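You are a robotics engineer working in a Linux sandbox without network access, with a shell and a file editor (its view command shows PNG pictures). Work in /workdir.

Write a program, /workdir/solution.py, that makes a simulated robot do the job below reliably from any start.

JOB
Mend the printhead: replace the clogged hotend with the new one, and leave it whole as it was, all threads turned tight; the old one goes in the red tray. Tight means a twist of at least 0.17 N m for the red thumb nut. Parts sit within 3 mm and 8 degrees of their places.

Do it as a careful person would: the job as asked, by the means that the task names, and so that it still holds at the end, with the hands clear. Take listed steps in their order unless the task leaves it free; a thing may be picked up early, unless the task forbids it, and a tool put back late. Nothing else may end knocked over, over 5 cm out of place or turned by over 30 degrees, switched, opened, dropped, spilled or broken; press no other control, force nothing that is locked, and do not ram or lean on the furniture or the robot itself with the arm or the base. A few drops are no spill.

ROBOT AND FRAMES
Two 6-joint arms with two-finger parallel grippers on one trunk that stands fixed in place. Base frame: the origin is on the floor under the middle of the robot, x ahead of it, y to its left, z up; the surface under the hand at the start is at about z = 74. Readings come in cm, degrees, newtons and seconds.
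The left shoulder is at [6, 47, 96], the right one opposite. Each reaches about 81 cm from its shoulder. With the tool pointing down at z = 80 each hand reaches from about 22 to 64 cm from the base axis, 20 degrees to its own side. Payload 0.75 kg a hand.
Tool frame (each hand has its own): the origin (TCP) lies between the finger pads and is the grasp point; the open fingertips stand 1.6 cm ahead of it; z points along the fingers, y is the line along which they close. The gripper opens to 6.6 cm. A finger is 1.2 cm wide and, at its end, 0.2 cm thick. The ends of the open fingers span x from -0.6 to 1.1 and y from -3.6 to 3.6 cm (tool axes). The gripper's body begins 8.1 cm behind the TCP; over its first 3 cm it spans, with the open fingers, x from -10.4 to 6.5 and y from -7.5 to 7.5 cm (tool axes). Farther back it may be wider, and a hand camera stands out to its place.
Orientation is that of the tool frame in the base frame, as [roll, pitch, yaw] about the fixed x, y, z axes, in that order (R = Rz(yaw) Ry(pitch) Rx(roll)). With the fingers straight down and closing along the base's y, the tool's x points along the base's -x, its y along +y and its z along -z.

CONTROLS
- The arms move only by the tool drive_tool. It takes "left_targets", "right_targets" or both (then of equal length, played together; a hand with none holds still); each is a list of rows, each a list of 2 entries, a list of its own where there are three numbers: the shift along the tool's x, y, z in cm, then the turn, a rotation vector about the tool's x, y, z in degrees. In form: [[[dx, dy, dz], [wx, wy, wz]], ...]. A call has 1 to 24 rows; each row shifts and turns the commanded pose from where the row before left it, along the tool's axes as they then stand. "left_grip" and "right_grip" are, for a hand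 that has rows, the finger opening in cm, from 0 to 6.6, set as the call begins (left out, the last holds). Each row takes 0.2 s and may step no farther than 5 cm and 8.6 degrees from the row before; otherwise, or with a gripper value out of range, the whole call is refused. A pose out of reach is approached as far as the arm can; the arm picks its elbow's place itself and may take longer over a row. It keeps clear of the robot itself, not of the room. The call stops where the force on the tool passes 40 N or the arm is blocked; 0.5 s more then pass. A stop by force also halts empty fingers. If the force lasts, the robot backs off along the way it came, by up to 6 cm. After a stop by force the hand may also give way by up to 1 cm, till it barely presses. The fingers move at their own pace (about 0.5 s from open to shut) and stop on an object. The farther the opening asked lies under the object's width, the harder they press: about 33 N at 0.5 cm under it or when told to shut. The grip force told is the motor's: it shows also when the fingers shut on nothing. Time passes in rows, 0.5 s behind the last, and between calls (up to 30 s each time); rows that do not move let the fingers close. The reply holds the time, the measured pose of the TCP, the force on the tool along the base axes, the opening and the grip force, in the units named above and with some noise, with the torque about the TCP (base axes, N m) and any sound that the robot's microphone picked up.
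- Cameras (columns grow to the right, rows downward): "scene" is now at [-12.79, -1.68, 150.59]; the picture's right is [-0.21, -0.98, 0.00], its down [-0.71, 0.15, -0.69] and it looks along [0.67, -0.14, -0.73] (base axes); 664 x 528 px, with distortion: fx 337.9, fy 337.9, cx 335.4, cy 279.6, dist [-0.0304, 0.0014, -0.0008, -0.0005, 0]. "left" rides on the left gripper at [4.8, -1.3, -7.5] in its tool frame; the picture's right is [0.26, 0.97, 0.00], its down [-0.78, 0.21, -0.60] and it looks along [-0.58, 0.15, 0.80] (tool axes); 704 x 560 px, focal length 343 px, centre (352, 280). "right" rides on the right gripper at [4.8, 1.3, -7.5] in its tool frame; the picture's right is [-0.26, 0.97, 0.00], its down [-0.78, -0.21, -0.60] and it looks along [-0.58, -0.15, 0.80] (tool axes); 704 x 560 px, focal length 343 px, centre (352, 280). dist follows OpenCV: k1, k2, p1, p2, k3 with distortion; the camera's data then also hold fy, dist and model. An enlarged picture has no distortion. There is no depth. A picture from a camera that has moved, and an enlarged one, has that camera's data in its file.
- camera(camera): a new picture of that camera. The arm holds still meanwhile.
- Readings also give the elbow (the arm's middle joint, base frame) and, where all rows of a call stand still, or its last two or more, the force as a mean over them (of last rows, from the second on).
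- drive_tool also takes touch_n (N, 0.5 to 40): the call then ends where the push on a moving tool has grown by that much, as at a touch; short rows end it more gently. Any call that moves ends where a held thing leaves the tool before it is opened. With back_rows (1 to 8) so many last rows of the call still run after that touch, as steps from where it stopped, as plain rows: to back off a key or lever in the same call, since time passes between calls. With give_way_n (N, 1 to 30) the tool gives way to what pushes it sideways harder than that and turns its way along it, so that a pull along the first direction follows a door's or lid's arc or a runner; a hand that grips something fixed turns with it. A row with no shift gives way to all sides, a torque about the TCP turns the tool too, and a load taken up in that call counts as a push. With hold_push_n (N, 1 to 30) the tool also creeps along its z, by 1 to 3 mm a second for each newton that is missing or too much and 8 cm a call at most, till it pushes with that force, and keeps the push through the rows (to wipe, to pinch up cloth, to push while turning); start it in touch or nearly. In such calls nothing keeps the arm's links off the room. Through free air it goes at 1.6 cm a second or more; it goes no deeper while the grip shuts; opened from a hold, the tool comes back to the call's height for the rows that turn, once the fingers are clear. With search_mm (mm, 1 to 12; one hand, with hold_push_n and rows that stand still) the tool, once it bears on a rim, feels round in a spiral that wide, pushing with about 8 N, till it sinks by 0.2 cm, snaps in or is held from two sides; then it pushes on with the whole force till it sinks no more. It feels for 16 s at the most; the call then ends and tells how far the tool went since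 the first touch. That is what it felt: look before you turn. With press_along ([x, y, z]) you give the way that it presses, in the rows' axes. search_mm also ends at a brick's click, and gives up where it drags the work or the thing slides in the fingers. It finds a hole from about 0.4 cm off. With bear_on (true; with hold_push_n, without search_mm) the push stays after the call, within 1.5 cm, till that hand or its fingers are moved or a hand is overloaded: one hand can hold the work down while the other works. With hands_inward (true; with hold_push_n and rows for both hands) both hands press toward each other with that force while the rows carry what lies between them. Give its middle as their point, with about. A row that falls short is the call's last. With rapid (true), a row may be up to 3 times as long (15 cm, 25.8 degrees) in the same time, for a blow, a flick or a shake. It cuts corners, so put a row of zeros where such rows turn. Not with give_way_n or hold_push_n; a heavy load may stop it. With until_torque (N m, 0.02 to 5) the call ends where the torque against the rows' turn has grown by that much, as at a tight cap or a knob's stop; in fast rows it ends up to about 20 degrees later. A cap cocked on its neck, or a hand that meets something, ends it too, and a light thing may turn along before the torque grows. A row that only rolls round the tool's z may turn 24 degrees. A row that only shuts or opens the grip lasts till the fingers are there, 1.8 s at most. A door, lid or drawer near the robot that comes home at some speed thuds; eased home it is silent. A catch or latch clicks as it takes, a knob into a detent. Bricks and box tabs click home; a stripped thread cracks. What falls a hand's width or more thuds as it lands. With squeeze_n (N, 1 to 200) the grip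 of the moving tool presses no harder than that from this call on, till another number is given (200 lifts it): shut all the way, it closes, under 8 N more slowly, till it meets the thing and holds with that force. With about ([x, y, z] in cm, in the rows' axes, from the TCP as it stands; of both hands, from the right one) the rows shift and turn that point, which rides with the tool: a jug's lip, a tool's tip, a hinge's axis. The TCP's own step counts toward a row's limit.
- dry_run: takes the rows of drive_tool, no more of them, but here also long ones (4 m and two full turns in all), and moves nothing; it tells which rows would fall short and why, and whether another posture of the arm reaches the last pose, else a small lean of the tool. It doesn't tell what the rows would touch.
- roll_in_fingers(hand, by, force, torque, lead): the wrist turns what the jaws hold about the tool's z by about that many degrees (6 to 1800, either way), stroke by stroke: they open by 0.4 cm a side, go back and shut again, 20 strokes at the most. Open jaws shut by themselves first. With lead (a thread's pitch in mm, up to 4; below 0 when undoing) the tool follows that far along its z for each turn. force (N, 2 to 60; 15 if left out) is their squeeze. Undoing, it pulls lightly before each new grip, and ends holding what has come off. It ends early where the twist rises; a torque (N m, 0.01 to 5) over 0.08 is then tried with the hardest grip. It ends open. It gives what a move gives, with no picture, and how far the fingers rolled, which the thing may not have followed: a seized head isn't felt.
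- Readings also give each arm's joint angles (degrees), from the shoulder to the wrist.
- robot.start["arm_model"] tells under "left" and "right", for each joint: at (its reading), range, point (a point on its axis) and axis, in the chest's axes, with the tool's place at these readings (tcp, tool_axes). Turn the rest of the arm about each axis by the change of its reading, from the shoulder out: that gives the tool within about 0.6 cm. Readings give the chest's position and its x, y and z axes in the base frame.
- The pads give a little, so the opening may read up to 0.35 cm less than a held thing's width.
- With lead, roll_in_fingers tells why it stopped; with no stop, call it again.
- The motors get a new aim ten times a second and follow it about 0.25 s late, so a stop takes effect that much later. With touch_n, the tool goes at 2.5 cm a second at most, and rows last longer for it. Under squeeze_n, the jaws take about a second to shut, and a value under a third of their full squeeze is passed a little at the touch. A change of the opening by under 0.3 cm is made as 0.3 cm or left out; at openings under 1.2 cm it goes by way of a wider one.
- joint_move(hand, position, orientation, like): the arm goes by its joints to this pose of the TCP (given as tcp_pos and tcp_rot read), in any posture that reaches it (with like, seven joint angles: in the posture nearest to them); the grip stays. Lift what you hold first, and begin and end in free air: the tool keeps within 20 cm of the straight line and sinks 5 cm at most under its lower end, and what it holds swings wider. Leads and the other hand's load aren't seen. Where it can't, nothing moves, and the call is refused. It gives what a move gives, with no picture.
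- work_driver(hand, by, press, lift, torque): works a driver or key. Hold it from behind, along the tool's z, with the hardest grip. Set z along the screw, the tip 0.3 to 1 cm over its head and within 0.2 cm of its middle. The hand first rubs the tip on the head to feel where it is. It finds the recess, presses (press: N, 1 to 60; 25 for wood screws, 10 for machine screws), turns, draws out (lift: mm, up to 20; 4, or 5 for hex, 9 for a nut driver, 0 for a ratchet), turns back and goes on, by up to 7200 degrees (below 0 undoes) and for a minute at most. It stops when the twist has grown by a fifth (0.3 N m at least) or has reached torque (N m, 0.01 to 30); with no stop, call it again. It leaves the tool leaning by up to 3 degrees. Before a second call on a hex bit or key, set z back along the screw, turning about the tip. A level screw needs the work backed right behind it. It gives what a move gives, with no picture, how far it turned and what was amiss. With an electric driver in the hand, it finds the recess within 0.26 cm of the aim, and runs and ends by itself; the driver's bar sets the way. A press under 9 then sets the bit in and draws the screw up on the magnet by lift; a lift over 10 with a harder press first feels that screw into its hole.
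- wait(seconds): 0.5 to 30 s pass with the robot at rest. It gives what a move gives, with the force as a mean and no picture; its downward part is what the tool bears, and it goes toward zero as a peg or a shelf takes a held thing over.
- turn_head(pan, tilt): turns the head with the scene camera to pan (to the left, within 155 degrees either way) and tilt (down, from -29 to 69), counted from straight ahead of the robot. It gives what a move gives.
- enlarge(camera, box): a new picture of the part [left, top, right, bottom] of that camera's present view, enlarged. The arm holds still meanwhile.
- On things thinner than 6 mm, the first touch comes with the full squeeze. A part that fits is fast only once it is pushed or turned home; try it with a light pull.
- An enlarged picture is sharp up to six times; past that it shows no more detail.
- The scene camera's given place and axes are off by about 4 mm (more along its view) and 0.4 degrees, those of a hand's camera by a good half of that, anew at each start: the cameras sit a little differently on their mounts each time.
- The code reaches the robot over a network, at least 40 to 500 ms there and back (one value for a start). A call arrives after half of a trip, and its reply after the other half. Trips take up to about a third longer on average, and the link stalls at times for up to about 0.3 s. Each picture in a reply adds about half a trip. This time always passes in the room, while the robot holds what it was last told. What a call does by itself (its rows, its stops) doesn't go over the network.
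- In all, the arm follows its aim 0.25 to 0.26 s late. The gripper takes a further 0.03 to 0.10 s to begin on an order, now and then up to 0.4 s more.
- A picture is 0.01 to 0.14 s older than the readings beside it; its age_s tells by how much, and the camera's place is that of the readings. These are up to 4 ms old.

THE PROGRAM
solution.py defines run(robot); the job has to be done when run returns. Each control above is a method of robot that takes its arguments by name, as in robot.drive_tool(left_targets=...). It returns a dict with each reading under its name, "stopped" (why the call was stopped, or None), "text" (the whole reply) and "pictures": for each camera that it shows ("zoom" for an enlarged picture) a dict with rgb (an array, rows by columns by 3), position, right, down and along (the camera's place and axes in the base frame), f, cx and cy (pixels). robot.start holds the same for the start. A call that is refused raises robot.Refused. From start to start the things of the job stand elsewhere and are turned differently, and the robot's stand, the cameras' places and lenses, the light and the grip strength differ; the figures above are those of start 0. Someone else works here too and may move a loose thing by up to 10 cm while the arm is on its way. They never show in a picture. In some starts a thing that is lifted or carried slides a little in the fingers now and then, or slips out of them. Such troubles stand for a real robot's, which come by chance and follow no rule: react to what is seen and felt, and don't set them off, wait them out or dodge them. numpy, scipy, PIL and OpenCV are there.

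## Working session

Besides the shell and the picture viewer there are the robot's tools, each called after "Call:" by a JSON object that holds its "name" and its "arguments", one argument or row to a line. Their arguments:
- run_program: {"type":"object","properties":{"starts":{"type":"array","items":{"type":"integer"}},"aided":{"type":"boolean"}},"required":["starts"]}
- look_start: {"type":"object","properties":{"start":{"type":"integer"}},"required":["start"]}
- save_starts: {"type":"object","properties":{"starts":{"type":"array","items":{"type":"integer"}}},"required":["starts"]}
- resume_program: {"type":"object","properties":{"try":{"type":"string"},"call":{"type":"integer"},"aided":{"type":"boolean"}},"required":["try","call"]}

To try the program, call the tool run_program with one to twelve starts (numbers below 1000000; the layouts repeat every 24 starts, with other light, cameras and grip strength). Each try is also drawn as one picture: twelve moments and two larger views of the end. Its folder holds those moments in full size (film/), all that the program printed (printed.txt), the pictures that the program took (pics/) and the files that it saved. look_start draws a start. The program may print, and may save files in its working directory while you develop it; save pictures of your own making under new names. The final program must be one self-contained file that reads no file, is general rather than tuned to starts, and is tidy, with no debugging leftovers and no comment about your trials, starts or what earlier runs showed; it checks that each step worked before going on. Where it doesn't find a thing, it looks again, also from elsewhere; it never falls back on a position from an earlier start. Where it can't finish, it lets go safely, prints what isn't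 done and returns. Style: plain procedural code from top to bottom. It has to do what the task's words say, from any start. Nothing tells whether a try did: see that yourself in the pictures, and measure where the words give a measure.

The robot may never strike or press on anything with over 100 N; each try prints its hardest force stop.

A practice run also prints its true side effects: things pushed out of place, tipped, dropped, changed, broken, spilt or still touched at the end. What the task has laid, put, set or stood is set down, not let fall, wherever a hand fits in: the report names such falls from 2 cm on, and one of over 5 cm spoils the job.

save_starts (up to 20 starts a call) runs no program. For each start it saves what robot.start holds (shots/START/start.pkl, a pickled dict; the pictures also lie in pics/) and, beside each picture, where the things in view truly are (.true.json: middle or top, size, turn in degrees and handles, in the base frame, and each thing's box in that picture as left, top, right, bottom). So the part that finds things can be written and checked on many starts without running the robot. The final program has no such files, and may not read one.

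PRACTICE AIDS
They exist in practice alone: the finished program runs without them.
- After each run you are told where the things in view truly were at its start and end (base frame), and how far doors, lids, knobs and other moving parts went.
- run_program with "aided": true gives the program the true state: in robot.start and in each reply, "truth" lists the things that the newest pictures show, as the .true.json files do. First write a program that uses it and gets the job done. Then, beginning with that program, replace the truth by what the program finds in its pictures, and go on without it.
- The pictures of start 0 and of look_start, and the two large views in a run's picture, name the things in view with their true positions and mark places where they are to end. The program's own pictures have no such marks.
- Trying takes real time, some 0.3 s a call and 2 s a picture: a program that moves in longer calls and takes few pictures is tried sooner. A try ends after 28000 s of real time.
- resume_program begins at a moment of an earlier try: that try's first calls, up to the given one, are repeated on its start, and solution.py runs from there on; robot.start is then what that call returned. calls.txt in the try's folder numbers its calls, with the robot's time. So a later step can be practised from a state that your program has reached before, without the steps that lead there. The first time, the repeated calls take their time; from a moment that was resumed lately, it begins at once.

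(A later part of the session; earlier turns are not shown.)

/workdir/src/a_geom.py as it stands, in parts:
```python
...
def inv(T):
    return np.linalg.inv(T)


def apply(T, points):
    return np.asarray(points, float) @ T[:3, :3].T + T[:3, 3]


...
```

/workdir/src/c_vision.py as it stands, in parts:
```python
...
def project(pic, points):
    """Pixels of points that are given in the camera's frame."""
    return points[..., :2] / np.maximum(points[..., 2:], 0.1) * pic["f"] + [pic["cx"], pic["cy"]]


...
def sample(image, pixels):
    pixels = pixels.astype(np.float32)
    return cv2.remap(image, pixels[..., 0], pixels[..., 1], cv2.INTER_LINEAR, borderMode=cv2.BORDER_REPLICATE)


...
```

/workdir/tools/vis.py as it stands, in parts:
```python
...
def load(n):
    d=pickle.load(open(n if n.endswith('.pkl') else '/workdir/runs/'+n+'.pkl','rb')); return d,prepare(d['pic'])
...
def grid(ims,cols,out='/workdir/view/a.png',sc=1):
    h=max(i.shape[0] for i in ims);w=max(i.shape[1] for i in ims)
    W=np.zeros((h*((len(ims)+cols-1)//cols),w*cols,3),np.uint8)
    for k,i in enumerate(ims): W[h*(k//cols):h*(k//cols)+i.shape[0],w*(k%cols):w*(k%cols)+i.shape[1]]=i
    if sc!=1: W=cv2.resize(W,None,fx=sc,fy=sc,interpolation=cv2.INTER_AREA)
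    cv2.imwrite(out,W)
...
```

Call:
{"name": "run_program", "arguments": {
  "starts": [0,2,5,8,9,11,12,13,15,20,22,23],
  "aided": true
}}

```text
start 0: the program ran to its end; ended at 8 s after 5 calls; force stops 0; side effects: none; picture: runs/013_start0/film.png
truly, at the start (base frame, cm): printhead middle [53.2, 10.1, 77.1], turned -52.0 degrees; new hotend middle [48.5, 25.2, 75.7], turned -143.0 degrees; fan cover middle [53.1, 10.0, 78.1], turned -52.0 degrees; red thumb nut middle [52.4, 13.4, 80.6], turned -52.0 degrees; red thumb nut middle [56.2, 8.5, 80.6], turned -52.0 degrees; clogged hotend middle [52.4, 9.5, 77.4], turned -52.0 degrees; red tray top [40.4, -12.3, 74.4], turned -59.0 degrees; red tray middle [40.4, -12.3, 75.2], turned -59.0 degrees; spares board middle [43.9, 37.8, 75.1], turned -78.0 degrees
truly, at the end (base frame, cm): printhead middle [53.2, 10.1, 77.1], turned -52.0 degrees; new hotend middle [48.5, 25.2, 75.7], turned -143.0 degrees; fan cover middle [53.1, 10.0, 78.1], turned -52.0 degrees; red thumb nut middle [52.4, 13.4, 80.6], turned -52.0 degrees; red thumb nut middle [56.2, 8.5, 80.6], turned -52.0 degrees; clogged hotend middle [52.4, 9.5, 77.4], turned -52.0 degrees; red tray top [40.4, -12.3, 74.4], turned -59.0 degrees; spares board middle [43.9, 37.8, 75.1], turned -78.0 degrees; orange t-shirt middle [61.1, -47.2, 77.6], its own corners (two of the hem, then the upper outer ends) [[61.6, -55.1, 74.5], [60.7, -47.9, 74.5], [70.9, -42.2, 74.5], [53.4, -52.7, 74.5]], the middle of its top edge [63.4, -38.8, 74.9], 21% lying open; red tray middle [40.4, -12.3, 75.2], turned -59.0 degrees; laundry bin middle [62.0, -47.5, 78.2], turned 0.0 degrees
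{'left': {'at': [50.3, 7.23, 0.01, 79.48, 0.08, 94.1, 50.12], 'range': [[-175.0, 175.0], [-104.0, 70.0], [0.0, 0.0], [2.0, 178.0], [-175.0, 175.0], [-105.0, 126.0], [-175.0, 175.0]], 'point': [[6.0, 47.0, -4.8], [6.0, 47.0, 0.0], [6.0, 47.0, 0.0], [12.19, 39.55, 29.01], [24.94, 24.19, 30.16], [31.32, 16.5, 30.73], [31.21, 16.61, 20.26]], 'axis': [[0.0, 0.0, -1.0], [0.7694, 0.6388, 0.0], [0.0, 0.0, 0.0], [0.7694, 0.6388, 0.0], [-0.6377, 0.7681, -0.0573], [0.7695, 0.6387, -0.0014], [0.0102, -0.01, 0.9999]], 'slides': [False, False, False, False, False, False, False], 'tcp': [31.12, 16.7, 10.76], 'tool_axes': [[-1.0, 0.0024, 0.0094], [0.0025, 0.9999, 0.01], [-0.0094, 0.01, -0.9999]]}, 'right': {'at': [61.86, 24.61, 0.01, 60.97, 0.14, 95.33, 61.47], 'range': [[-175.0, 175.0], [-104.0, 70.0], [0.0, 0.0], [2.0, 178.0], [-175.0, 175.0], [-105.0, 126.0], [-175.0, 175.0]], 'point': [[6.0, -47.0, -4.81], [6.0, -47.0, 0.0], [6.0, -47.0, 0.0], [14.45, -31.21, 24.79], [23.85, -13.63, 26.33], [28.55, -4.83, 27.1], [28.45, -4.97, 16.63]], 'axis': [[0.0, 0.0, 1.0], [-0.8818, 0.4716, 0.0], [0.0, 0.0, 0.0], [-0.8818, 0.4716, 0.0], [0.4702, 0.8792, 0.077], [-0.8819, 0.4715, 0.0024], [-0.0096, -0.0129, -0.9999]], 'slides': [False, False, False, False, False, False, False], 'tcp': [28.37, -5.09, 7.13], 'tool_axes': [[-0.9999, -0.0061, 0.0088], [-0.0062, 0.9999, -0.0128], [-0.0088, -0.0129, -0.9999]]}}
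[p001] [[514.78 380.12]
 [127.06 347.83]
 [478.98 233.95]
 [194.16 216.62]]
(524, 664, 3) 572.1
[p002]

start 2: the program ran to its end; ended at 7 s after 5 calls; force stops 0; side effects: none; picture: runs/013_start2/film.png
truly, at the start (base frame, cm): printhead middle [49.2, 7.7, 77.1], turned -100.0 degrees; new hotend middle [35.9, 32.3, 75.7], turned -106.0 degrees; fan cover middle [49.0, 7.7, 78.1], turned -100.0 degrees; red thumb nut middle [51.1, 10.5, 80.6], turned -100.0 degrees; red thumb nut middle [50.0, 4.4, 80.6], turned -100.0 degrees; clogged hotend middle [48.2, 7.8, 77.4], turned -100.0 degrees; red tray top [46.9, -12.1, 74.4], turned -83.0 degrees; red tray middle [46.9, -12.1, 75.2], turned -83.0 degrees; spares board middle [37.8, 37.3, 75.1], turned -87.0 degrees; printhead leaflet middle [70.6, 0.1, 87.3], turned -94.0 degrees
truly, at the end (base frame, cm): printhead middle [49.2, 7.7, 77.1], turned -100.0 degrees; new hotend middle [35.9, 32.3, 75.7], turned -106.0 degrees; fan cover middle [49.0, 7.7, 78.1], turned -100.0 degrees; red thumb nut middle [51.1, 10.5, 80.6], turned -100.0 degrees; red thumb nut middle [50.0, 4.4, 80.6], turned -100.0 degrees; clogged hotend middle [48.2, 7.8, 77.4], turned -100.0 degrees; red tray top [46.9, -12.1, 74.4], turned -83.0 degrees; spares board middle [37.8, 37.3, 75.1], turned -87.0 degrees; orange t-shirt middle [61.1, -52.2, 77.6], its own corners (two of the hem, then the upper outer ends) [[61.5, -60.1, 74.5], [60.7, -52.9, 74.5], [70.9, -47.3, 74.5], [53.4, -57.7, 74.5]], the middle of its top edge [63.3, -43.8, 74.9], 21% lying open; laundry bin middle [62.0, -52.5, 78.2], turned 0.0 degrees; red tray middle [46.9, -12.1, 75.2], turned -83.0 degrees
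{'left': {'at': [49.57, 2.47, 0.01, 83.18, -0.01, 95.31, 49.41], 'range': [[-175.0, 175.0], [-104.0, 70.0], [0.0, 0.0], [2.0, 178.0], [-175.0, 175.0], [-105.0, 126.0], [-175.0, 175.0]], 'point': [[6.0, 47.0, -4.8], [6.0, 47.0, 0.0], [6.0, 47.0, 0.0], [10.7, 41.49, 29.72], [23.63, 26.31, 31.23], [30.1, 18.72, 31.99], [29.98, 18.85, 21.52]], 'axis': [[0.0, 0.0, -1.0], [0.7612, 0.6485, 0.0], [0.0, 0.0, 0.0], [0.7612, 0.6485, 0.0], [-0.6466, 0.759, -0.0759], [0.7612, 0.6485, 0.0001], [0.0107, -0.0128, 0.9999]], 'slides': [False, False, False, False, False, False, False], 'tcp': [29.89, 18.97, 12.02], 'tool_axes': [[-0.9999, 0.0019, 0.01], [0.0021, 0.9999, 0.0128], [-0.0099, 0.0128, -0.9999]]}, 'right': {'at': [55.45, 34.5, 0.0, 43.91, 0.03, 102.66, 55.18], 'range': [[-175.0, 175.0], [-104.0, 70.0], [0.0, 0.0], [2.0, 178.0], [-175.0, 175.0], [-105.0, 126.0], [-175.0, 175.0]], 'point': [[6.0, -47.0, -4.81], [6.0, -47.0, 0.0], [6.0, -47.0, 0.0], [18.42, -28.96, 21.35], [29.53, -12.83, 25.37], [35.09, -4.76, 27.38], [34.97, -4.92, 16.91]], 'axis': [[0.0, 0.0, 1.0], [-0.8236, 0.5671, 0.0], [0.0, 0.0, 0.0], [-0.8236, 0.5671, 0.0], [0.5556, 0.8068, 0.201], [-0.8237, 0.567, 0.0006], [-0.011, -0.015, -0.9998]], 'slides': [False, False, False, False, False, False, False], 'tcp': [34.87, -5.06, 7.41], 'tool_axes': [[-0.9999, -0.004, 0.0103], [-0.0042, 0.9999, -0.0149], [-0.0102, -0.015, -0.9998]]}}
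[p001] [[534.17 391.52]
 [104.9  355.5 ]
 [494.51 229.63]
 [179.31 210.32]]
(524, 664, 3) 569.9
[p002]

start 5: the program ran to its end; ended at 7 s after 5 calls; force stops 0; side effects: none; picture: runs/013_start5/film.png
truly, at the start (base frame, cm): printhead middle [50.6, 10.3, 77.1], turned -109.0 degrees; new hotend middle [54.7, 26.7, 75.7], turned 146.0 degrees; fan cover middle [50.4, 10.4, 78.1], turned -109.0 degrees; red thumb nut middle [52.9, 12.8, 80.6], turned -109.0 degrees; red thumb nut middle [50.9, 6.9, 80.6], turned -109.0 degrees; clogged hotend middle [49.7, 10.6, 77.4], turned -109.0 degrees; red tray top [54.8, -10.6, 74.4], turned -71.0 degrees; spares board middle [49.8, 36.6, 75.1], turned -93.0 degrees; red tray middle [54.8, -10.6, 75.2], turned -71.0 degrees
truly, at the end (base frame, cm): printhead middle [50.6, 10.3, 77.1], turned -109.0 degrees; new hotend middle [54.7, 26.7, 75.7], turned 146.0 degrees; fan cover middle [50.4, 10.4, 78.1], turned -109.0 degrees; red thumb nut middle [52.9, 12.8, 80.6], turned -109.0 degrees; red thumb nut middle [50.9, 6.9, 80.6], turned -109.0 degrees; clogged hotend middle [49.7, 10.6, 77.4], turned -109.0 degrees; red tray top [54.8, -10.6, 74.4], turned -71.0 degrees; spares board middle [49.8, 36.6, 75.1], turned -93.0 degrees
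{'left': {'at': [29.45, 10.73, 0.01, 87.54, 0.06, 82.72, 29.3], 'range': [[-175.0, 175.0], [-104.0, 70.0], [0.0, 0.0], [2.0, 178.0], [-175.0, 175.0], [-105.0, 126.0], [-175.0, 175.0]], 'point': [[6.0, 47.0, -4.8], [6.0, 47.0, 0.0], [6.0, 47.0, 0.0], [15.96, 41.38, 28.37], [33.19, 31.64, 25.49], [41.81, 26.78, 24.05], [41.65, 26.86, 13.58]], 'axis': [[0.0, 0.0, -1.0], [0.4917, 0.8708, 0.0], [0.0, 0.0, 0.0], [0.4917, 0.8708, 0.0], [-0.8617, 0.4866, 0.1439], [0.4916, 0.8708, -0.0011], [0.0156, -0.0076, 0.9999]], 'slides': [False, False, False, False, False, False, False], 'tcp': [41.51, 26.93, 4.08], 'tool_axes': [[-0.9999, 0.0017, 0.0148], [0.0018, 1.0, 0.0075], [-0.0148, 0.0076, -0.9999]]}, 'right': {'at': [55.67, 34.39, 0.0, 47.87, 0.06, 98.68, 55.33], 'range': [[-175.0, 175.0], [-104.0, 70.0], [0.0, 0.0], [2.0, 178.0], [-175.0, 175.0], [-105.0, 126.0], [-175.0, 175.0]], 'point': [[6.0, -47.0, -4.81], [6.0, -47.0, 0.0], [6.0, -47.0, 0.0], [18.33, -28.95, 21.39], [29.5, -12.58, 24.08], [35.09, -4.4, 25.43], [34.99, -4.54, 14.96]], 'axis': [[0.0, 0.0, 1.0], [-0.8258, 0.564, 0.0], [0.0, 0.0, 0.0], [-0.8258, 0.564, 0.0], [0.5588, 0.8183, 0.1346], [-0.8259, 0.5638, 0.0011], [-0.0102, -0.0131, -0.9999]], 'slides': [False, False, False, False, False, False, False], 'tcp': [34.9, -4.66, 5.46], 'tool_axes': [[-0.9999, -0.0053, 0.0095], [-0.0054, 0.9999, -0.013], [-0.0094, -0.0131, -0.9999]]}}
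[p001] [[519.77 383.16]
 [121.05 350.07]
 [482.9  232.87]
 [190.08 215.12]]
(524, 664, 3) 571.8
[p002]

start 8: the program ran to its end; ended at 6 s after 5 calls; force stops 0; side effects: none; picture: runs/013_start8/film.png
truly, at the start (base frame, cm): printhead middle [35.0, -2.0, 77.1], turned -66.0 degrees; new hotend middle [37.5, 22.5, 75.7], turned -29.0 degrees; fan cover middle [34.9, -2.1, 78.1], turned -66.0 degrees; red thumb nut middle [35.0, 1.4, 80.6], turned -66.0 degrees; red thumb nut middle [37.5, -4.3, 80.6], turned -66.0 degrees; clogged hotend middle [34.1, -2.4, 77.4], turned -66.0 degrees; red tray top [45.3, -22.8, 74.4], turned -105.0 degrees; red tray middle [45.3, -22.8, 75.2], turned -105.0 degrees; spares board middle [34.9, 26.9, 75.1], turned -95.0 degrees
truly, at the end (base frame, cm): printhead middle [35.0, -2.0, 77.1], turned -66.0 degrees; new hotend middle [37.5, 22.5, 75.7], turned -29.0 degrees; fan cover middle [34.9, -2.1, 78.1], turned -66.0 degrees; red thumb nut middle [35.0, 1.4, 80.6], turned -66.0 degrees; red thumb nut middle [37.5, -4.3, 80.6], turned -66.0 degrees; clogged hotend middle [34.1, -2.4, 77.4], turned -66.0 degrees; red tray top [45.3, -22.8, 74.4], turned -105.0 degrees; spares board middle [34.9, 26.9, 75.1], turned -95.0 degrees; red tray middle [45.3, -22.8, 75.2], turned -105.0 degrees; orange t-shirt middle [61.1, -57.2, 77.6], its own corners (two of the hem, then the upper outer ends) [[61.6, -65.1, 74.5], [60.7, -57.9, 74.5], [70.9, -52.2, 74.5], [53.4, -62.7, 74.5]], the middle of its top edge [63.4, -48.8, 74.9], 21% lying open
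{'left': {'at': [60.29, 13.3, 0.01, 72.16, -0.06, 95.33, 60.04], 'range': [[-175.0, 175.0], [-104.0, 70.0], [0.0, 0.0], [2.0, 178.0], [-175.0, 175.0], [-105.0, 126.0], [-175.0, 175.0]], 'point': [[6.0, 47.0, -4.8], [6.0, 47.0, 0.0], [6.0, 47.0, 0.0], [12.29, 35.97, 27.83], [22.17, 18.66, 29.41], [27.11, 10.0, 30.2], [27.05, 10.13, 19.73]], 'axis': [[0.0, 0.0, -1.0], [0.8685, 0.4956, 0.0], [0.0, 0.0, 0.0], [0.8685, 0.4956, 0.0], [-0.4941, 0.8658, -0.0793], [0.8685, 0.4957, 0.001], [0.0059, -0.0124, 0.9999]], 'slides': [False, False, False, False, False, False, False], 'tcp': [27.0, 10.25, 10.23], 'tool_axes': [[-1.0, 0.0034, 0.0052], [0.0035, 0.9999, 0.0124], [-0.0051, 0.0124, -0.9999]]}, 'right': {'at': [51.62, 14.21, 0.01, 73.4, 0.15, 93.32, 51.34], 'range': [[-175.0, 175.0], [-104.0, 70.0], [0.0, 0.0], [2.0, 178.0], [-175.0, 175.0], [-105.0, 126.0], [-175.0, 175.0]], 'point': [[6.0, -47.0, -4.81], [6.0, -47.0, 0.0], [6.0, -47.0, 0.0], [14.16, -36.7, 27.62], [26.57, -21.04, 28.45], [32.77, -13.2, 28.87], [32.64, -13.32, 18.39]], 'axis': [[0.0, 0.0, 1.0], [-0.7839, 0.6209, 0.0], [0.0, 0.0, 0.0], [-0.7839, 0.6209, 0.0], [0.6204, 0.7832, 0.0416], [-0.7839, 0.6208, 0.0026], [-0.0121, -0.0112, -0.9999]], 'slides': [False, False, False, False, False, False, False], 'tcp': [32.54, -13.43, 8.9], 'tool_axes': [[-0.9999, -0.0041, 0.0114], [-0.0042, 0.9999, -0.0111], [-0.0113, -0.0112, -0.9999]]}}
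[p001] [[520.49 383.29]
 [119.87 350.32]
 [483.42 232.36]
 [189.14 214.66]]
(524, 664, 3) 570.3
[p002]

start 9: the program ran to its end; ended at 7 s after 5 calls; force stops 0; side effects: none; picture: runs/013_start9/film.png
truly, at the start (base frame, cm): printhead middle [46.4, 8.6, 77.1], turned -121.0 degrees; new hotend middle [53.1, 25.7, 75.7], turned -132.0 degrees; fan cover middle [46.3, 8.7, 78.1], turned -121.0 degrees; red thumb nut middle [49.2, 10.6, 80.6], turned -121.0 degrees; red thumb nut middle [46.0, 5.3, 80.6], turned -121.0 degrees; clogged hotend middle [45.6, 9.1, 77.4], turned -121.0 degrees; red tray top [52.3, -9.0, 74.4], turned -91.0 degrees; spares board middle [45.2, 38.6, 75.1], turned -79.0 degrees; red tray middle [52.3, -9.0, 75.2], turned -91.0 degrees
truly, at the end (base frame, cm): printhead middle [46.4, 8.6, 77.1], turned -121.0 degrees; new hotend middle [53.1, 25.7, 75.7], turned -132.0 degrees; fan cover middle [46.3, 8.7, 78.1], turned -121.0 degrees; red thumb nut middle [49.2, 10.6, 80.6], turned -121.0 degrees; red thumb nut middle [46.0, 5.3, 80.6], turned -121.0 degrees; clogged hotend middle [45.6, 9.1, 77.4], turned -121.0 degrees; red tray top [52.3, -9.0, 74.4], turned -91.0 degrees; spares board middle [45.2, 38.6, 75.1], turned -79.0 degrees
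{'left': {'at': [18.86, 6.86, 0.01, 89.06, 0.09, 85.07, 18.73], 'range': [[-175.0, 175.0], [-104.0, 70.0], [0.0, 0.0], [2.0, 178.0], [-175.0, 175.0], [-105.0, 126.0], [-175.0, 175.0]], 'point': [[6.0, 47.0, -4.8], [6.0, 47.0, 0.0], [6.0, 47.0, 0.0], [14.98, 43.93, 29.07], [33.81, 37.5, 27.01], [43.22, 34.29, 25.98], [43.05, 34.33, 15.51]], 'axis': [[0.0, 0.0, -1.0], [0.3232, 0.9463, 0.0], [0.0, 0.0, 0.0], [0.3232, 0.9463, 0.0], [-0.9413, 0.3215, 0.1032], [0.3231, 0.9464, -0.0015], [0.0168, -0.0041, 0.9999]], 'slides': [False, False, False, False, False, False, False], 'tcp': [42.89, 34.37, 6.01], 'tool_axes': [[-0.9999, 0.0012, 0.016], [0.0012, 1.0, 0.0041], [-0.016, 0.0041, -0.9999]]}, 'right': {'at': [55.18, 31.72, 0.0, 55.05, 0.16, 94.17, 54.84], 'range': [[-175.0, 175.0], [-104.0, 70.0], [0.0, 0.0], [2.0, 178.0], [-175.0, 175.0], [-105.0, 126.0], [-175.0, 175.0]], 'point': [[6.0, -47.0, -4.81], [6.0, -47.0, 0.0], [6.0, -47.0, 0.0], [17.9, -29.89, 22.39], [29.3, -13.5, 23.52], [35.0, -5.31, 24.08], [34.88, -5.43, 13.61]], 'axis': [[0.0, 0.0, 1.0], [-0.8209, 0.571, 0.0], [0.0, 0.0, 0.0], [-0.8209, 0.571, 0.0], [0.5701, 0.8196, 0.0564], [-0.821, 0.5709, 0.0028], [-0.0116, -0.0119, -0.9999]], 'slides': [False, False, False, False, False, False, False], 'tcp': [34.78, -5.54, 4.11], 'tool_axes': [[-0.9999, -0.0053, 0.0109], [-0.0054, 0.9999, -0.0118], [-0.0108, -0.0119, -0.9999]]}}
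[p001] [[498.31 371.1 ]
 [145.19 342.4 ]
 [465.49 238.16]
 [206.23 222.77]]
(524, 664, 3) 570.9
[p002]

start 11: the program ran to its end; ended at 7 s after 5 calls; force stops 0; side effects: none; picture: runs/013_start11/film.png
truly, at the start (base frame, cm): printhead middle [40.2, 8.8, 77.1], turned -79.0 degrees; new hotend middle [45.9, 23.8, 75.7], turned -120.0 degrees; fan cover middle [40.1, 8.8, 78.1], turned -79.0 degrees; red thumb nut middle [41.0, 12.2, 80.6], turned -79.0 degrees; red thumb nut middle [42.2, 6.1, 80.6], turned -79.0 degrees; clogged hotend middle [39.3, 8.6, 77.4], turned -79.0 degrees; red tray top [42.8, -11.9, 74.4], turned -115.0 degrees; red tray middle [42.8, -11.9, 75.2], turned -115.0 degrees; spares board middle [48.5, 35.9, 75.1], turned -103.0 degrees
truly, at the end (base frame, cm): printhead middle [40.2, 8.8, 77.1], turned -79.0 degrees; new hotend middle [45.9, 23.8, 75.7], turned -120.0 degrees; fan cover middle [40.1, 8.8, 78.1], turned -79.0 degrees; red thumb nut middle [41.0, 12.2, 80.6], turned -79.0 degrees; red thumb nut middle [42.2, 6.1, 80.6], turned -79.0 degrees; clogged hotend middle [39.3, 8.6, 77.4], turned -79.0 degrees; red tray top [42.8, -11.9, 74.4], turned -115.0 degrees; spares board middle [48.5, 35.9, 75.1], turned -103.0 degrees; orange t-shirt middle [61.1, -47.2, 77.6], its own corners (two of the hem, then the upper outer ends) [[61.5, -55.1, 74.5], [60.7, -47.9, 74.5], [70.9, -42.3, 74.5], [53.4, -52.7, 74.5]], the middle of its top edge [63.3, -38.8, 74.9], 21% lying open; laundry bin middle [62.0, -47.5, 78.2], turned 0.0 degrees; red tray middle [42.8, -11.9, 75.2], turned -115.0 degrees
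{'left': {'at': [50.02, 5.49, 0.01, 80.93, 0.08, 94.52, 49.84], 'range': [[-175.0, 175.0], [-104.0, 70.0], [0.0, 0.0], [2.0, 178.0], [-175.0, 175.0], [-105.0, 126.0], [-175.0, 175.0]], 'point': [[6.0, 47.0, -4.81], [6.0, 47.0, 0.0], [6.0, 47.0, 0.0], [11.65, 40.26, 29.29], [24.48, 24.96, 30.54], [30.89, 17.32, 31.17], [30.77, 17.44, 20.69]], 'axis': [[0.0, 0.0, -1.0], [0.7662, 0.6426, 0.0], [0.0, 0.0, 0.0], [0.7662, 0.6426, 0.0], [-0.6413, 0.7647, -0.0625], [0.7663, 0.6425, -0.0013], [0.0115, -0.0117, 0.9999]], 'slides': [False, False, False, False, False, False, False], 'tcp': [30.67, 17.55, 11.2], 'tool_axes': [[-0.9999, 0.0023, 0.0108], [0.0024, 0.9999, 0.0116], [-0.0107, 0.0117, -0.9999]]}, 'right': {'at': [55.15, 32.6, 0.0, 47.43, 0.06, 101.07, 54.9], 'range': [[-175.0, 175.0], [-104.0, 70.0], [0.0, 0.0], [2.0, 178.0], [-175.0, 175.0], [-105.0, 126.0], [-175.0, 175.0]], 'point': [[6.0, -47.0, -4.8], [6.0, -47.0, 0.0], [6.0, -47.0, 0.0], [18.1, -29.62, 22.07], [29.36, -13.45, 25.53], [34.99, -5.37, 27.26], [34.86, -5.53, 16.79]], 'axis': [[0.0, 0.0, 1.0], [-0.8207, 0.5714, 0.0], [0.0, 0.0, 0.0], [-0.8207, 0.5714, 0.0], [0.5628, 0.8083, 0.1731], [-0.8208, 0.5713, 0.001], [-0.0119, -0.0153, -0.9998]], 'slides': [False, False, False, False, False, False, False], 'tcp': [34.76, -5.68, 7.29], 'tool_axes': [[-0.9999, -0.0038, 0.0111], [-0.004, 0.9999, -0.0152], [-0.0111, -0.0153, -0.9998]]}}
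[p001] [[514.28 380.02]
 [126.38 348.53]
 [478.26 233.98]
 [193.43 217.09]]
(524, 664, 3) 570.5
[p002]

start 12: the program ran to its end; ended at 7 s after 5 calls; force stops 0; side effects: none; picture: runs/013_start12/film.png
truly, at the start (base frame, cm): printhead middle [45.2, 11.1, 77.1], turned -131.0 degrees; new hotend middle [53.3, 34.0, 75.7], turned -148.0 degrees; fan cover middle [45.1, 11.2, 78.1], turned -131.0 degrees; red thumb nut middle [48.3, 12.6, 80.6], turned -131.0 degrees; red thumb nut middle [44.2, 7.9, 80.6], turned -131.0 degrees; clogged hotend middle [44.5, 11.8, 77.4], turned -131.0 degrees; red tray top [55.9, -7.8, 74.4], turned -108.0 degrees; spares board middle [45.4, 38.6, 75.1], turned -84.0 degrees; red tray middle [55.9, -7.8, 75.2], turned -108.0 degrees
truly, at the end (base frame, cm): printhead middle [45.2, 11.1, 77.1], turned -131.0 degrees; new hotend middle [53.3, 34.0, 75.7], turned -148.0 degrees; fan cover middle [45.1, 11.2, 78.1], turned -131.0 degrees; red thumb nut middle [48.3, 12.6, 80.6], turned -131.0 degrees; red thumb nut middle [44.2, 7.9, 80.6], turned -131.0 degrees; clogged hotend middle [44.5, 11.8, 77.4], turned -131.0 degrees; red tray top [55.9, -7.8, 74.4], turned -108.0 degrees; spares board middle [45.4, 38.6, 75.1], turned -84.0 degrees
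{'left': {'at': [38.43, -1.96, 0.01, 88.36, -0.1, 94.44, 38.28], 'range': [[-175.0, 175.0], [-104.0, 70.0], [0.0, 0.0], [2.0, 178.0], [-175.0, 175.0], [-105.0, 126.0], [-175.0, 175.0]], 'point': [[6.0, 47.0, -4.81], [6.0, 47.0, 0.0], [6.0, 47.0, 0.0], [9.86, 43.94, 30.19], [25.5, 31.53, 31.44], [33.31, 25.33, 32.07], [33.21, 25.44, 21.6]], 'axis': [[0.0, 0.0, -1.0], [0.6216, 0.7834, 0.0], [0.0, 0.0, 0.0], [0.6216, 0.7834, 0.0], [-0.7818, 0.6203, -0.0628], [0.6215, 0.7834, 0.0018], [0.0104, -0.0105, 0.9999]], 'slides': [False, False, False, False, False, False, False], 'tcp': [33.11, 25.54, 12.1], 'tool_axes': [[-1.0, 0.0017, 0.0096], [0.0018, 0.9999, 0.0105], [-0.0096, 0.0105, -0.9999]]}, 'right': {'at': [62.26, 27.93, 0.0, 50.31, 0.08, 102.68, 61.85], 'range': [[-175.0, 175.0], [-104.0, 70.0], [0.0, 0.0], [2.0, 178.0], [-175.0, 175.0], [-105.0, 126.0], [-175.0, 175.0]], 'point': [[6.0, -47.0, -4.8], [6.0, -47.0, 0.0], [6.0, -47.0, 0.0], [14.99, -29.91, 23.72], [24.1, -12.58, 27.8], [28.66, -3.91, 29.84], [28.57, -4.05, 19.36]], 'axis': [[0.0, 0.0, 1.0], [-0.8851, 0.4654, 0.0], [0.0, 0.0, 0.0], [-0.8851, 0.4654, 0.0], [0.4556, 0.8665, 0.2039], [-0.8852, 0.4652, 0.0013], [-0.0086, -0.0136, -0.9999]], 'slides': [False, False, False, False, False, False, False], 'tcp': [28.49, -4.18, 9.86], 'tool_axes': [[-0.9999, -0.0067, 0.0079], [-0.0068, 0.9999, -0.0135], [-0.0078, -0.0135, -0.9999]]}}
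[p001] [[508.51 377.72]
 [133.63 347.05]
 [473.56 236.54]
 [198.57 220.13]]
(524, 664, 3) 570.1
[p002]

start 13: the program ran to its end; ended at 7 s after 5 calls; force stops 0; side effects: none; picture: runs/013_start13/film.png
truly, at the start (base frame, cm): printhead middle [30.8, 0.3, 77.1], turned -73.0 degrees; new hotend middle [44.3, 20.8, 75.7], turned 142.0 degrees; fan cover middle [30.7, 0.3, 78.1], turned -73.0 degrees; red thumb nut middle [31.2, 3.7, 80.6], turned -73.0 degrees; red thumb nut middle [33.0, -2.2, 80.6], turned -73.0 degrees; clogged hotend middle [29.9, 0.0, 77.4], turned -73.0 degrees; red tray top [47.2, -16.9, 74.4], turned -84.0 degrees; red tray middle [47.2, -16.9, 75.2], turned -84.0 degrees; spares board middle [47.5, 32.8, 75.1], turned -96.0 degrees; printhead leaflet middle [71.3, -9.6, 87.3], turned -84.0 degrees
truly, at the end (base frame, cm): printhead middle [30.8, 0.3, 77.1], turned -73.0 degrees; new hotend middle [44.3, 20.8, 75.7], turned 142.0 degrees; fan cover middle [30.7, 0.3, 78.1], turned -73.0 degrees; red thumb nut middle [31.2, 3.7, 80.6], turned -73.0 degrees; red thumb nut middle [33.0, -2.2, 80.6], turned -73.0 degrees; clogged hotend middle [29.9, 0.0, 77.4], turned -73.0 degrees; red tray top [47.2, -16.9, 74.4], turned -84.0 degrees; spares board middle [47.5, 32.8, 75.1], turned -96.0 degrees; red tray middle [47.2, -16.9, 75.2], turned -84.0 degrees; orange t-shirt middle [61.1, -57.2, 77.6], its own corners (two of the hem, then the upper outer ends) [[61.5, -65.1, 74.5], [60.7, -57.9, 74.5], [70.9, -52.3, 74.5], [53.4, -62.7, 74.5]], the middle of its top edge [63.3, -48.8, 74.9], 21% lying open
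{'left': {'at': [50.9, 10.47, 0.01, 81.38, -0.1, 89.06, 50.73], 'range': [[-175.0, 175.0], [-104.0, 70.0], [0.0, 0.0], [2.0, 178.0], [-175.0, 175.0], [-105.0, 126.0], [-175.0, 175.0]], 'point': [[6.0, 47.0, -4.8], [6.0, 47.0, 0.0], [6.0, 47.0, 0.0], [13.13, 38.22, 28.42], [25.74, 22.71, 27.77], [32.04, 14.95, 27.45], [31.95, 15.09, 16.98]], 'axis': [[0.0, 0.0, -1.0], [0.7761, 0.6306, 0.0], [0.0, 0.0, 0.0], [0.7761, 0.6306, 0.0], [-0.6303, 0.7757, 0.0322], [0.7761, 0.6306, 0.0018], [0.0086, -0.0134, 0.9999]], 'slides': [False, False, False, False, False, False, False], 'tcp': [31.88, 15.22, 7.48], 'tool_axes': [[-1.0, 0.0022, 0.0078], [0.0023, 0.9999, 0.0134], [-0.0078, 0.0134, -0.9999]]}, 'right': {'at': [51.2, 12.24, 0.0, 76.26, -0.03, 92.51, 50.98], 'range': [[-175.0, 175.0], [-104.0, 70.0], [0.0, 0.0], [2.0, 178.0], [-175.0, 175.0], [-105.0, 126.0], [-175.0, 175.0]], 'point': [[6.0, -47.0, -4.81], [6.0, -47.0, 0.0], [6.0, -47.0, 0.0], [13.63, -37.51, 28.06], [26.16, -21.93, 28.58], [32.42, -14.14, 28.84], [32.31, -14.28, 18.37]], 'axis': [[0.0, 0.0, 1.0], [-0.7794, 0.6266, 0.0], [0.0, 0.0, 0.0], [-0.7794, 0.6266, 0.0], [0.6264, 0.7791, 0.0262], [-0.7793, 0.6266, -0.0005], [-0.0106, -0.014, -0.9998]], 'slides': [False, False, False, False, False, False, False], 'tcp': [32.22, -14.42, 8.87], 'tool_axes': [[-0.9999, -0.003, 0.0099], [-0.0032, 0.9999, -0.014], [-0.0098, -0.014, -0.9999]]}}
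[p001] [[506.15 376.12]
 [136.67 345.64]
 [471.83 236.9 ]
 [200.68 220.57]]
(524, 664, 3) 569.7
[p002]

start 15: the program ran to its end; ended at 6 s after 5 calls; force stops 0; side effects: none; picture: runs/013_start15/film.png
truly, at the start (base frame, cm): printhead middle [32.9, 3.2, 77.1], turned -83.0 degrees; new hotend middle [46.6, 14.2, 75.2], turned 57.0 degrees; fan cover middle [32.7, 3.2, 78.1], turned -83.0 degrees; red thumb nut middle [33.9, 6.4, 80.6], turned -83.0 degrees; red thumb nut middle [34.6, 0.3, 80.6], turned -83.0 degrees; clogged hotend middle [31.9, 3.1, 77.4], turned -83.0 degrees; red tray top [43.9, -12.9, 74.4], turned -90.0 degrees; red tray middle [43.9, -12.9, 75.2], turned -90.0 degrees; spares board middle [39.1, 30.9, 75.1], turned -90.0 degrees
truly, at the end (base frame, cm): printhead middle [32.9, 3.2, 77.1], turned -83.0 degrees; new hotend middle [46.6, 14.2, 75.2], turned 57.0 degrees; fan cover middle [32.7, 3.2, 78.1], turned -83.0 degrees; red thumb nut middle [33.9, 6.4, 80.6], turned -83.0 degrees; red thumb nut middle [34.6, 0.3, 80.6], turned -83.0 degrees; clogged hotend middle [31.9, 3.1, 77.4], turned -83.0 degrees; red tray top [43.9, -12.9, 74.4], turned -90.0 degrees; spares board middle [39.1, 30.9, 75.1], turned -90.0 degrees; red tray middle [43.9, -12.9, 75.2], turned -90.0 degrees; orange t-shirt middle [61.1, -57.2, 77.6], its own corners (two of the hem, then the upper outer ends) [[61.5, -65.1, 74.5], [60.7, -57.9, 74.5], [70.9, -52.3, 74.5], [53.4, -62.7, 74.5]], the middle of its top edge [63.3, -48.8, 74.9], 21% lying open
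{'left': {'at': [50.87, 10.76, 0.01, 77.14, 0.04, 92.93, 50.69], 'range': [[-175.0, 175.0], [-104.0, 70.0], [0.0, 0.0], [2.0, 178.0], [-175.0, 175.0], [-105.0, 126.0], [-175.0, 175.0]], 'point': [[6.0, 47.0, -4.81], [6.0, 47.0, 0.0], [6.0, 47.0, 0.0], [13.23, 38.12, 28.36], [25.84, 22.61, 29.1], [32.14, 14.86, 29.46], [32.04, 14.97, 18.99]], 'axis': [[0.0, 0.0, -1.0], [0.7757, 0.6311, 0.0], [0.0, 0.0, 0.0], [0.7757, 0.6311, 0.0], [-0.6307, 0.7752, -0.0367], [0.7757, 0.6311, -0.0008], [0.0097, -0.0106, 0.9999]], 'slides': [False, False, False, False, False, False, False], 'tcp': [31.96, 15.07, 9.49], 'tool_axes': [[-1.0, 0.0023, 0.0089], [0.0024, 0.9999, 0.0106], [-0.0089, 0.0106, -0.9999]]}, 'right': {'at': [52.16, 16.92, 0.0, 76.34, -0.06, 87.59, 51.85], 'range': [[-175.0, 175.0], [-104.0, 70.0], [0.0, 0.0], [2.0, 178.0], [-175.0, 175.0], [-105.0, 126.0], [-175.0, 175.0]], 'point': [[6.0, -47.0, -4.8], [6.0, -47.0, 0.0], [6.0, -47.0, 0.0], [14.85, -35.61, 26.97], [27.1, -19.84, 25.83], [33.22, -11.95, 25.26], [33.14, -12.08, 14.79]], 'axis': [[0.0, 0.0, 1.0], [-0.7897, 0.6134, 0.0], [0.0, 0.0, 0.0], [-0.7897, 0.6134, 0.0], [0.6124, 0.7885, -0.0569], [-0.7898, 0.6134, -0.001], [-0.0083, -0.0123, -0.9999]], 'slides': [False, False, False, False, False, False, False], 'tcp': [33.07, -12.2, 5.29], 'tool_axes': [[-1.0, -0.0046, 0.0076], [-0.0047, 0.9999, -0.0123], [-0.0075, -0.0123, -0.9999]]}}
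[p001] [[506.21 375.68]
 [137.11 344.86]
 [472.09 236.52]
 [201.05 220.  ]]
(524, 664, 3) 570.9
[p002]

start 20: the program ran to its end; ended at 7 s after 5 calls; force stops 0; side effects: none; picture: runs/013_start20/film.png
truly, at the start (base frame, cm): printhead middle [37.6, 8.5, 77.1], turned -110.0 degrees; new hotend middle [51.0, 26.8, 75.7], turned 29.0 degrees; fan cover middle [37.5, 8.5, 78.1], turned -110.0 degrees; red thumb nut middle [40.0, 10.9, 80.6], turned -110.0 degrees; red thumb nut middle [37.8, 5.1, 80.6], turned -110.0 degrees; clogged hotend middle [36.7, 8.8, 77.4], turned -110.0 degrees; red tray top [44.8, -12.9, 74.4], turned -125.0 degrees; red tray middle [44.8, -12.9, 75.2], turned -125.0 degrees; spares board middle [43.9, 35.5, 75.1], turned -89.0 degrees; printhead leaflet middle [76.8, 16.7, 87.3], turned -95.0 degrees
truly, at the end (base frame, cm): printhead middle [37.6, 8.5, 77.1], turned -110.0 degrees; new hotend middle [51.0, 26.8, 75.7], turned 29.0 degrees; fan cover middle [37.5, 8.5, 78.1], turned -110.0 degrees; red thumb nut middle [40.0, 10.9, 80.6], turned -110.0 degrees; red thumb nut middle [37.8, 5.1, 80.6], turned -110.0 degrees; clogged hotend middle [36.7, 8.8, 77.4], turned -110.0 degrees; red tray top [44.8, -12.9, 74.4], turned -125.0 degrees; spares board middle [43.9, 35.5, 75.1], turned -89.0 degrees; red tray middle [44.8, -12.9, 75.2], turned -125.0 degrees
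{'left': {'at': [33.73, 7.02, 0.01, 85.07, 0.04, 88.9, 33.56], 'range': [[-175.0, 175.0], [-104.0, 70.0], [0.0, 0.0], [2.0, 178.0], [-175.0, 175.0], [-105.0, 126.0], [-175.0, 175.0]], 'point': [[6.0, 47.0, -4.81], [6.0, 47.0, 0.0], [6.0, 47.0, 0.0], [13.96, 41.68, 29.05], [30.59, 30.59, 28.32], [38.9, 25.04, 27.96], [38.74, 25.13, 17.48]], 'axis': [[0.0, 0.0, -1.0], [0.5552, 0.8317, 0.0], [0.0, 0.0, 0.0], [0.5552, 0.8317, 0.0], [-0.8311, 0.5549, 0.0364], [0.5552, 0.8317, -0.0007], [0.0147, -0.0089, 0.9999]], 'slides': [False, False, False, False, False, False, False], 'tcp': [38.61, 25.21, 7.99], 'tool_axes': [[-0.9999, 0.002, 0.0139], [0.0021, 1.0, 0.0089], [-0.0139, 0.0089, -0.9999]]}, 'right': {'at': [53.75, 24.67, 0.0, 66.46, 0.0, 89.94, 53.43], 'range': [[-175.0, 175.0], [-104.0, 70.0], [0.0, 0.0], [2.0, 178.0], [-175.0, 175.0], [-105.0, 126.0], [-175.0, 175.0]], 'point': [[6.0, -47.0, -4.8], [6.0, -47.0, 0.0], [6.0, -47.0, 0.0], [16.61, -32.54, 24.78], [28.43, -16.41, 24.38], [34.34, -8.35, 24.18], [34.23, -8.51, 13.71]], 'axis': [[0.0, 0.0, 1.0], [-0.8064, 0.5913, 0.0], [0.0, 0.0, 0.0], [-0.8064, 0.5913, 0.0], [0.5912, 0.8063, -0.0197], [-0.8064, 0.5913, 0.0], [-0.011, -0.015, -0.9998]], 'slides': [False, False, False, False, False, False, False], 'tcp': [34.13, -8.65, 4.21], 'tool_axes': [[-0.9999, -0.0047, 0.0103], [-0.0048, 0.9999, -0.015], [-0.0102, -0.015, -0.9998]]}}
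[p001] [[514.3  380.98]
 [127.32 348.94]
 [478.34 235.15]
 [194.42 217.99]]
(524, 664, 3) 570.4
[p002]

start 22: the program ran to its end; ended at 7 s after 5 calls; force stops 0; side effects: none; picture: runs/013_start22/film.png
truly, at the start (base frame, cm): printhead middle [44.6, -3.2, 77.1], turned -69.0 degrees; new hotend middle [44.3, 19.4, 75.7], turned -80.0 degrees; fan cover middle [44.5, -3.3, 78.1], turned -69.0 degrees; red thumb nut middle [44.8, 0.2, 80.6], turned -69.0 degrees; red thumb nut middle [47.0, -5.6, 80.6], turned -69.0 degrees; clogged hotend middle [43.7, -3.6, 77.4], turned -69.0 degrees; red tray top [46.1, -26.1, 74.4], turned -58.0 degrees; red tray middle [46.1, -26.1, 75.2], turned -58.0 degrees; spares board middle [40.4, 22.9, 75.1], turned -93.0 degrees
truly, at the end (base frame, cm): printhead middle [44.6, -3.2, 77.1], turned -69.0 degrees; new hotend middle [44.3, 19.4, 75.7], turned -80.0 degrees; fan cover middle [44.5, -3.3, 78.1], turned -69.0 degrees; red thumb nut middle [44.8, 0.2, 80.6], turned -69.0 degrees; red thumb nut middle [47.0, -5.6, 80.6], turned -69.0 degrees; clogged hotend middle [43.7, -3.6, 77.4], turned -69.0 degrees; red tray top [46.1, -26.1, 74.4], turned -58.0 degrees; spares board middle [40.4, 22.9, 75.1], turned -93.0 degrees; red tray middle [46.1, -26.1, 75.2], turned -58.0 degrees
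{'left': {'at': [61.31, 21.68, 0.01, 59.62, 0.0, 99.71, 61.08], 'range': [[-175.0, 175.0], [-104.0, 70.0], [0.0, 0.0], [2.0, 178.0], [-175.0, 175.0], [-105.0, 126.0], [-175.0, 175.0]], 'point': [[6.0, 47.0, -4.81], [6.0, 47.0, 0.0], [6.0, 47.0, 0.0], [13.98, 32.42, 25.68], [23.47, 15.08, 28.7], [28.21, 6.41, 30.22], [28.12, 6.57, 19.74]], 'axis': [[0.0, 0.0, -1.0], [0.8772, 0.48, 0.0], [0.0, 0.0, 0.0], [0.8772, 0.48, 0.0], [-0.4745, 0.8671, -0.1513], [0.8772, 0.48, 0.0], [0.0084, -0.0154, 0.9998]], 'slides': [False, False, False, False, False, False, False], 'tcp': [28.05, 6.72, 10.25], 'tool_axes': [[-1.0, 0.0032, 0.0077], [0.0033, 0.9999, 0.0154], [-0.0076, 0.0154, -0.9999]]}, 'right': {'at': [41.57, 10.82, 0.0, 81.09, 0.02, 88.95, 41.21], 'range': [[-175.0, 175.0], [-104.0, 70.0], [0.0, 0.0], [2.0, 178.0], [-175.0, 175.0], [-105.0, 126.0], [-175.0, 175.0]], 'point': [[6.0, -47.0, -4.8], [6.0, -47.0, 0.0], [6.0, -47.0, 0.0], [14.59, -39.38, 28.35], [29.54, -26.12, 27.68], [37.02, -19.48, 27.35], [36.9, -19.58, 16.87]], 'axis': [[0.0, 0.0, 1.0], [-0.6636, 0.7481, 0.0], [0.0, 0.0, 0.0], [-0.6636, 0.7481, 0.0], [0.7477, 0.6632, -0.0333], [-0.6636, 0.7481, 0.0003], [-0.0114, -0.0097, -0.9999]], 'slides': [False, False, False, False, False, False, False], 'tcp': [36.8, -19.68, 7.38], 'tool_axes': [[-0.9999, -0.0055, 0.0107], [-0.0056, 0.9999, -0.0096], [-0.0106, -0.0097, -0.9999]]}}
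[p001] [[522.63 385.6 ]
 [117.27 352.32]
 [484.9  232.92]
 [187.5  215.1 ]]
(524, 664, 3) 570.9
[p002]

start 23: the program ran to its end; ended at 8 s after 5 calls; force stops 0; side effects: none; picture: runs/013_start23/film.png
truly, at the start (base frame, cm): printhead middle [40.0, -0.1, 77.1], turned -89.0 degrees; new hotend middle [32.3, 14.4, 75.7], turned -39.0 degrees; fan cover middle [39.8, -0.1, 78.1], turned -89.0 degrees; red thumb nut middle [41.3, 3.0, 80.6], turned -89.0 degrees; red thumb nut middle [41.5, -3.2, 80.6], turned -89.0 degrees; clogged hotend middle [39.1, -0.1, 77.4], turned -89.0 degrees; red tray top [47.1, -20.8, 74.4], turned -76.0 degrees; red tray middle [47.1, -20.8, 75.2], turned -76.0 degrees; spares board middle [39.8, 27.9, 75.1], turned -93.0 degrees
truly, at the end (base frame, cm): printhead middle [40.0, -0.1, 77.1], turned -89.0 degrees; new hotend middle [32.3, 14.4, 75.7], turned -39.0 degrees; fan cover middle [39.8, -0.1, 78.1], turned -89.0 degrees; red thumb nut middle [41.3, 3.0, 80.6], turned -89.0 degrees; red thumb nut middle [41.5, -3.2, 80.6], turned -89.0 degrees; clogged hotend middle [39.1, -0.1, 77.4], turned -89.0 degrees; red tray top [47.1, -20.8, 74.4], turned -76.0 degrees; spares board middle [39.8, 27.9, 75.1], turned -93.0 degrees; red tray middle [47.1, -20.8, 75.2], turned -76.0 degrees; orange t-shirt middle [61.1, -57.2, 77.6], its own corners (two of the hem, then the upper outer ends) [[61.5, -65.1, 74.5], [60.7, -57.9, 74.5], [70.9, -52.3, 74.5], [53.4, -62.7, 74.5]], the middle of its top edge [63.3, -48.8, 74.9], 21% lying open
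{'left': {'at': [60.34, 14.91, 0.01, 68.67, 0.07, 97.36, 60.07], 'range': [[-175.0, 175.0], [-104.0, 70.0], [0.0, 0.0], [2.0, 178.0], [-175.0, 175.0], [-105.0, 126.0], [-175.0, 175.0]], 'point': [[6.0, 47.0, -4.8], [6.0, 47.0, 0.0], [6.0, 47.0, 0.0], [12.67, 35.29, 27.46], [22.5, 18.02, 29.69], [27.42, 9.38, 30.81], [27.32, 9.53, 20.34]], 'axis': [[0.0, 0.0, -1.0], [0.869, 0.4948, 0.0], [0.0, 0.0, 0.0], [0.869, 0.4948, 0.0], [-0.4917, 0.8636, -0.1118], [0.8691, 0.4947, -0.0013], [0.0093, -0.0136, 0.9999]], 'slides': [False, False, False, False, False, False, False], 'tcp': [27.24, 9.66, 10.84], 'tool_axes': [[-1.0, 0.0042, 0.0085], [0.0043, 0.9999, 0.0136], [-0.0085, 0.0136, -0.9999]]}, 'right': {'at': [51.2, 12.3, 0.01, 74.47, 0.01, 94.37, 50.9], 'range': [[-175.0, 175.0], [-104.0, 70.0], [0.0, 0.0], [2.0, 178.0], [-175.0, 175.0], [-105.0, 126.0], [-175.0, 175.0]], 'point': [[6.0, -47.0, -4.81], [6.0, -47.0, 0.0], [6.0, -47.0, 0.0], [13.65, -37.48, 28.04], [26.16, -21.92, 29.17], [32.42, -14.14, 29.73], [32.29, -14.3, 19.26]], 'axis': [[0.0, 0.0, 1.0], [-0.7793, 0.6266, 0.0], [0.0, 0.0, 0.0], [-0.7793, 0.6266, 0.0], [0.6256, 0.7781, 0.0563], [-0.7793, 0.6266, 0.0002], [-0.0126, -0.0154, -0.9998]], 'slides': [False, False, False, False, False, False, False], 'tcp': [32.17, -14.45, 9.76], 'tool_axes': [[-0.9999, -0.0044, 0.0119], [-0.0046, 0.9999, -0.0154], [-0.0118, -0.0154, -0.9998]]}}
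[p001] [[502.32 373.87]
 [140.52 344.45]
 [468.63 237.65]
 [203.13 221.89]]
(524, 664, 3) 570.3
[p002]
```

```bash
cd /workdir
cat > tools/top2.py <<'EOF'
exec(open('/workdir/tools/vis.py').read())
ims=[]
for s in (0,2,5,8,9,11,12,13,15,20,22,23):
    d,pic=load('013_start%d/p002'%s)
    xs=np.arange(70,16,-0.25); ys=np.arange(50,-35,-0.25)
    P=np.stack(list(np.meshgrid(xs,ys,indexing='ij'))+[np.full((len(xs),len(ys)),74.)],-1)
    u=project(pic,apply(inv(pic['pose']),P)); im=sample(pic['rgb'],u)[:,:,::-1].copy()
    g=np.log(sample(pic['smooth'],u)**2+0.03)
    e=np.abs(cv2.GaussianBlur(g,(0,0),0.8)-cv2.GaussianBlur(g,(0,0),1.6)).max(2)
    ims+= [np.vstack([im,cv2.cvtColor(np.clip(e/0.04*255,0,255).astype(np.uint8),cv2.COLOR_GRAY2BGR)])]
grid(ims,4)
EOF
python3 tools/top2.py
```

```text
(no output)
```

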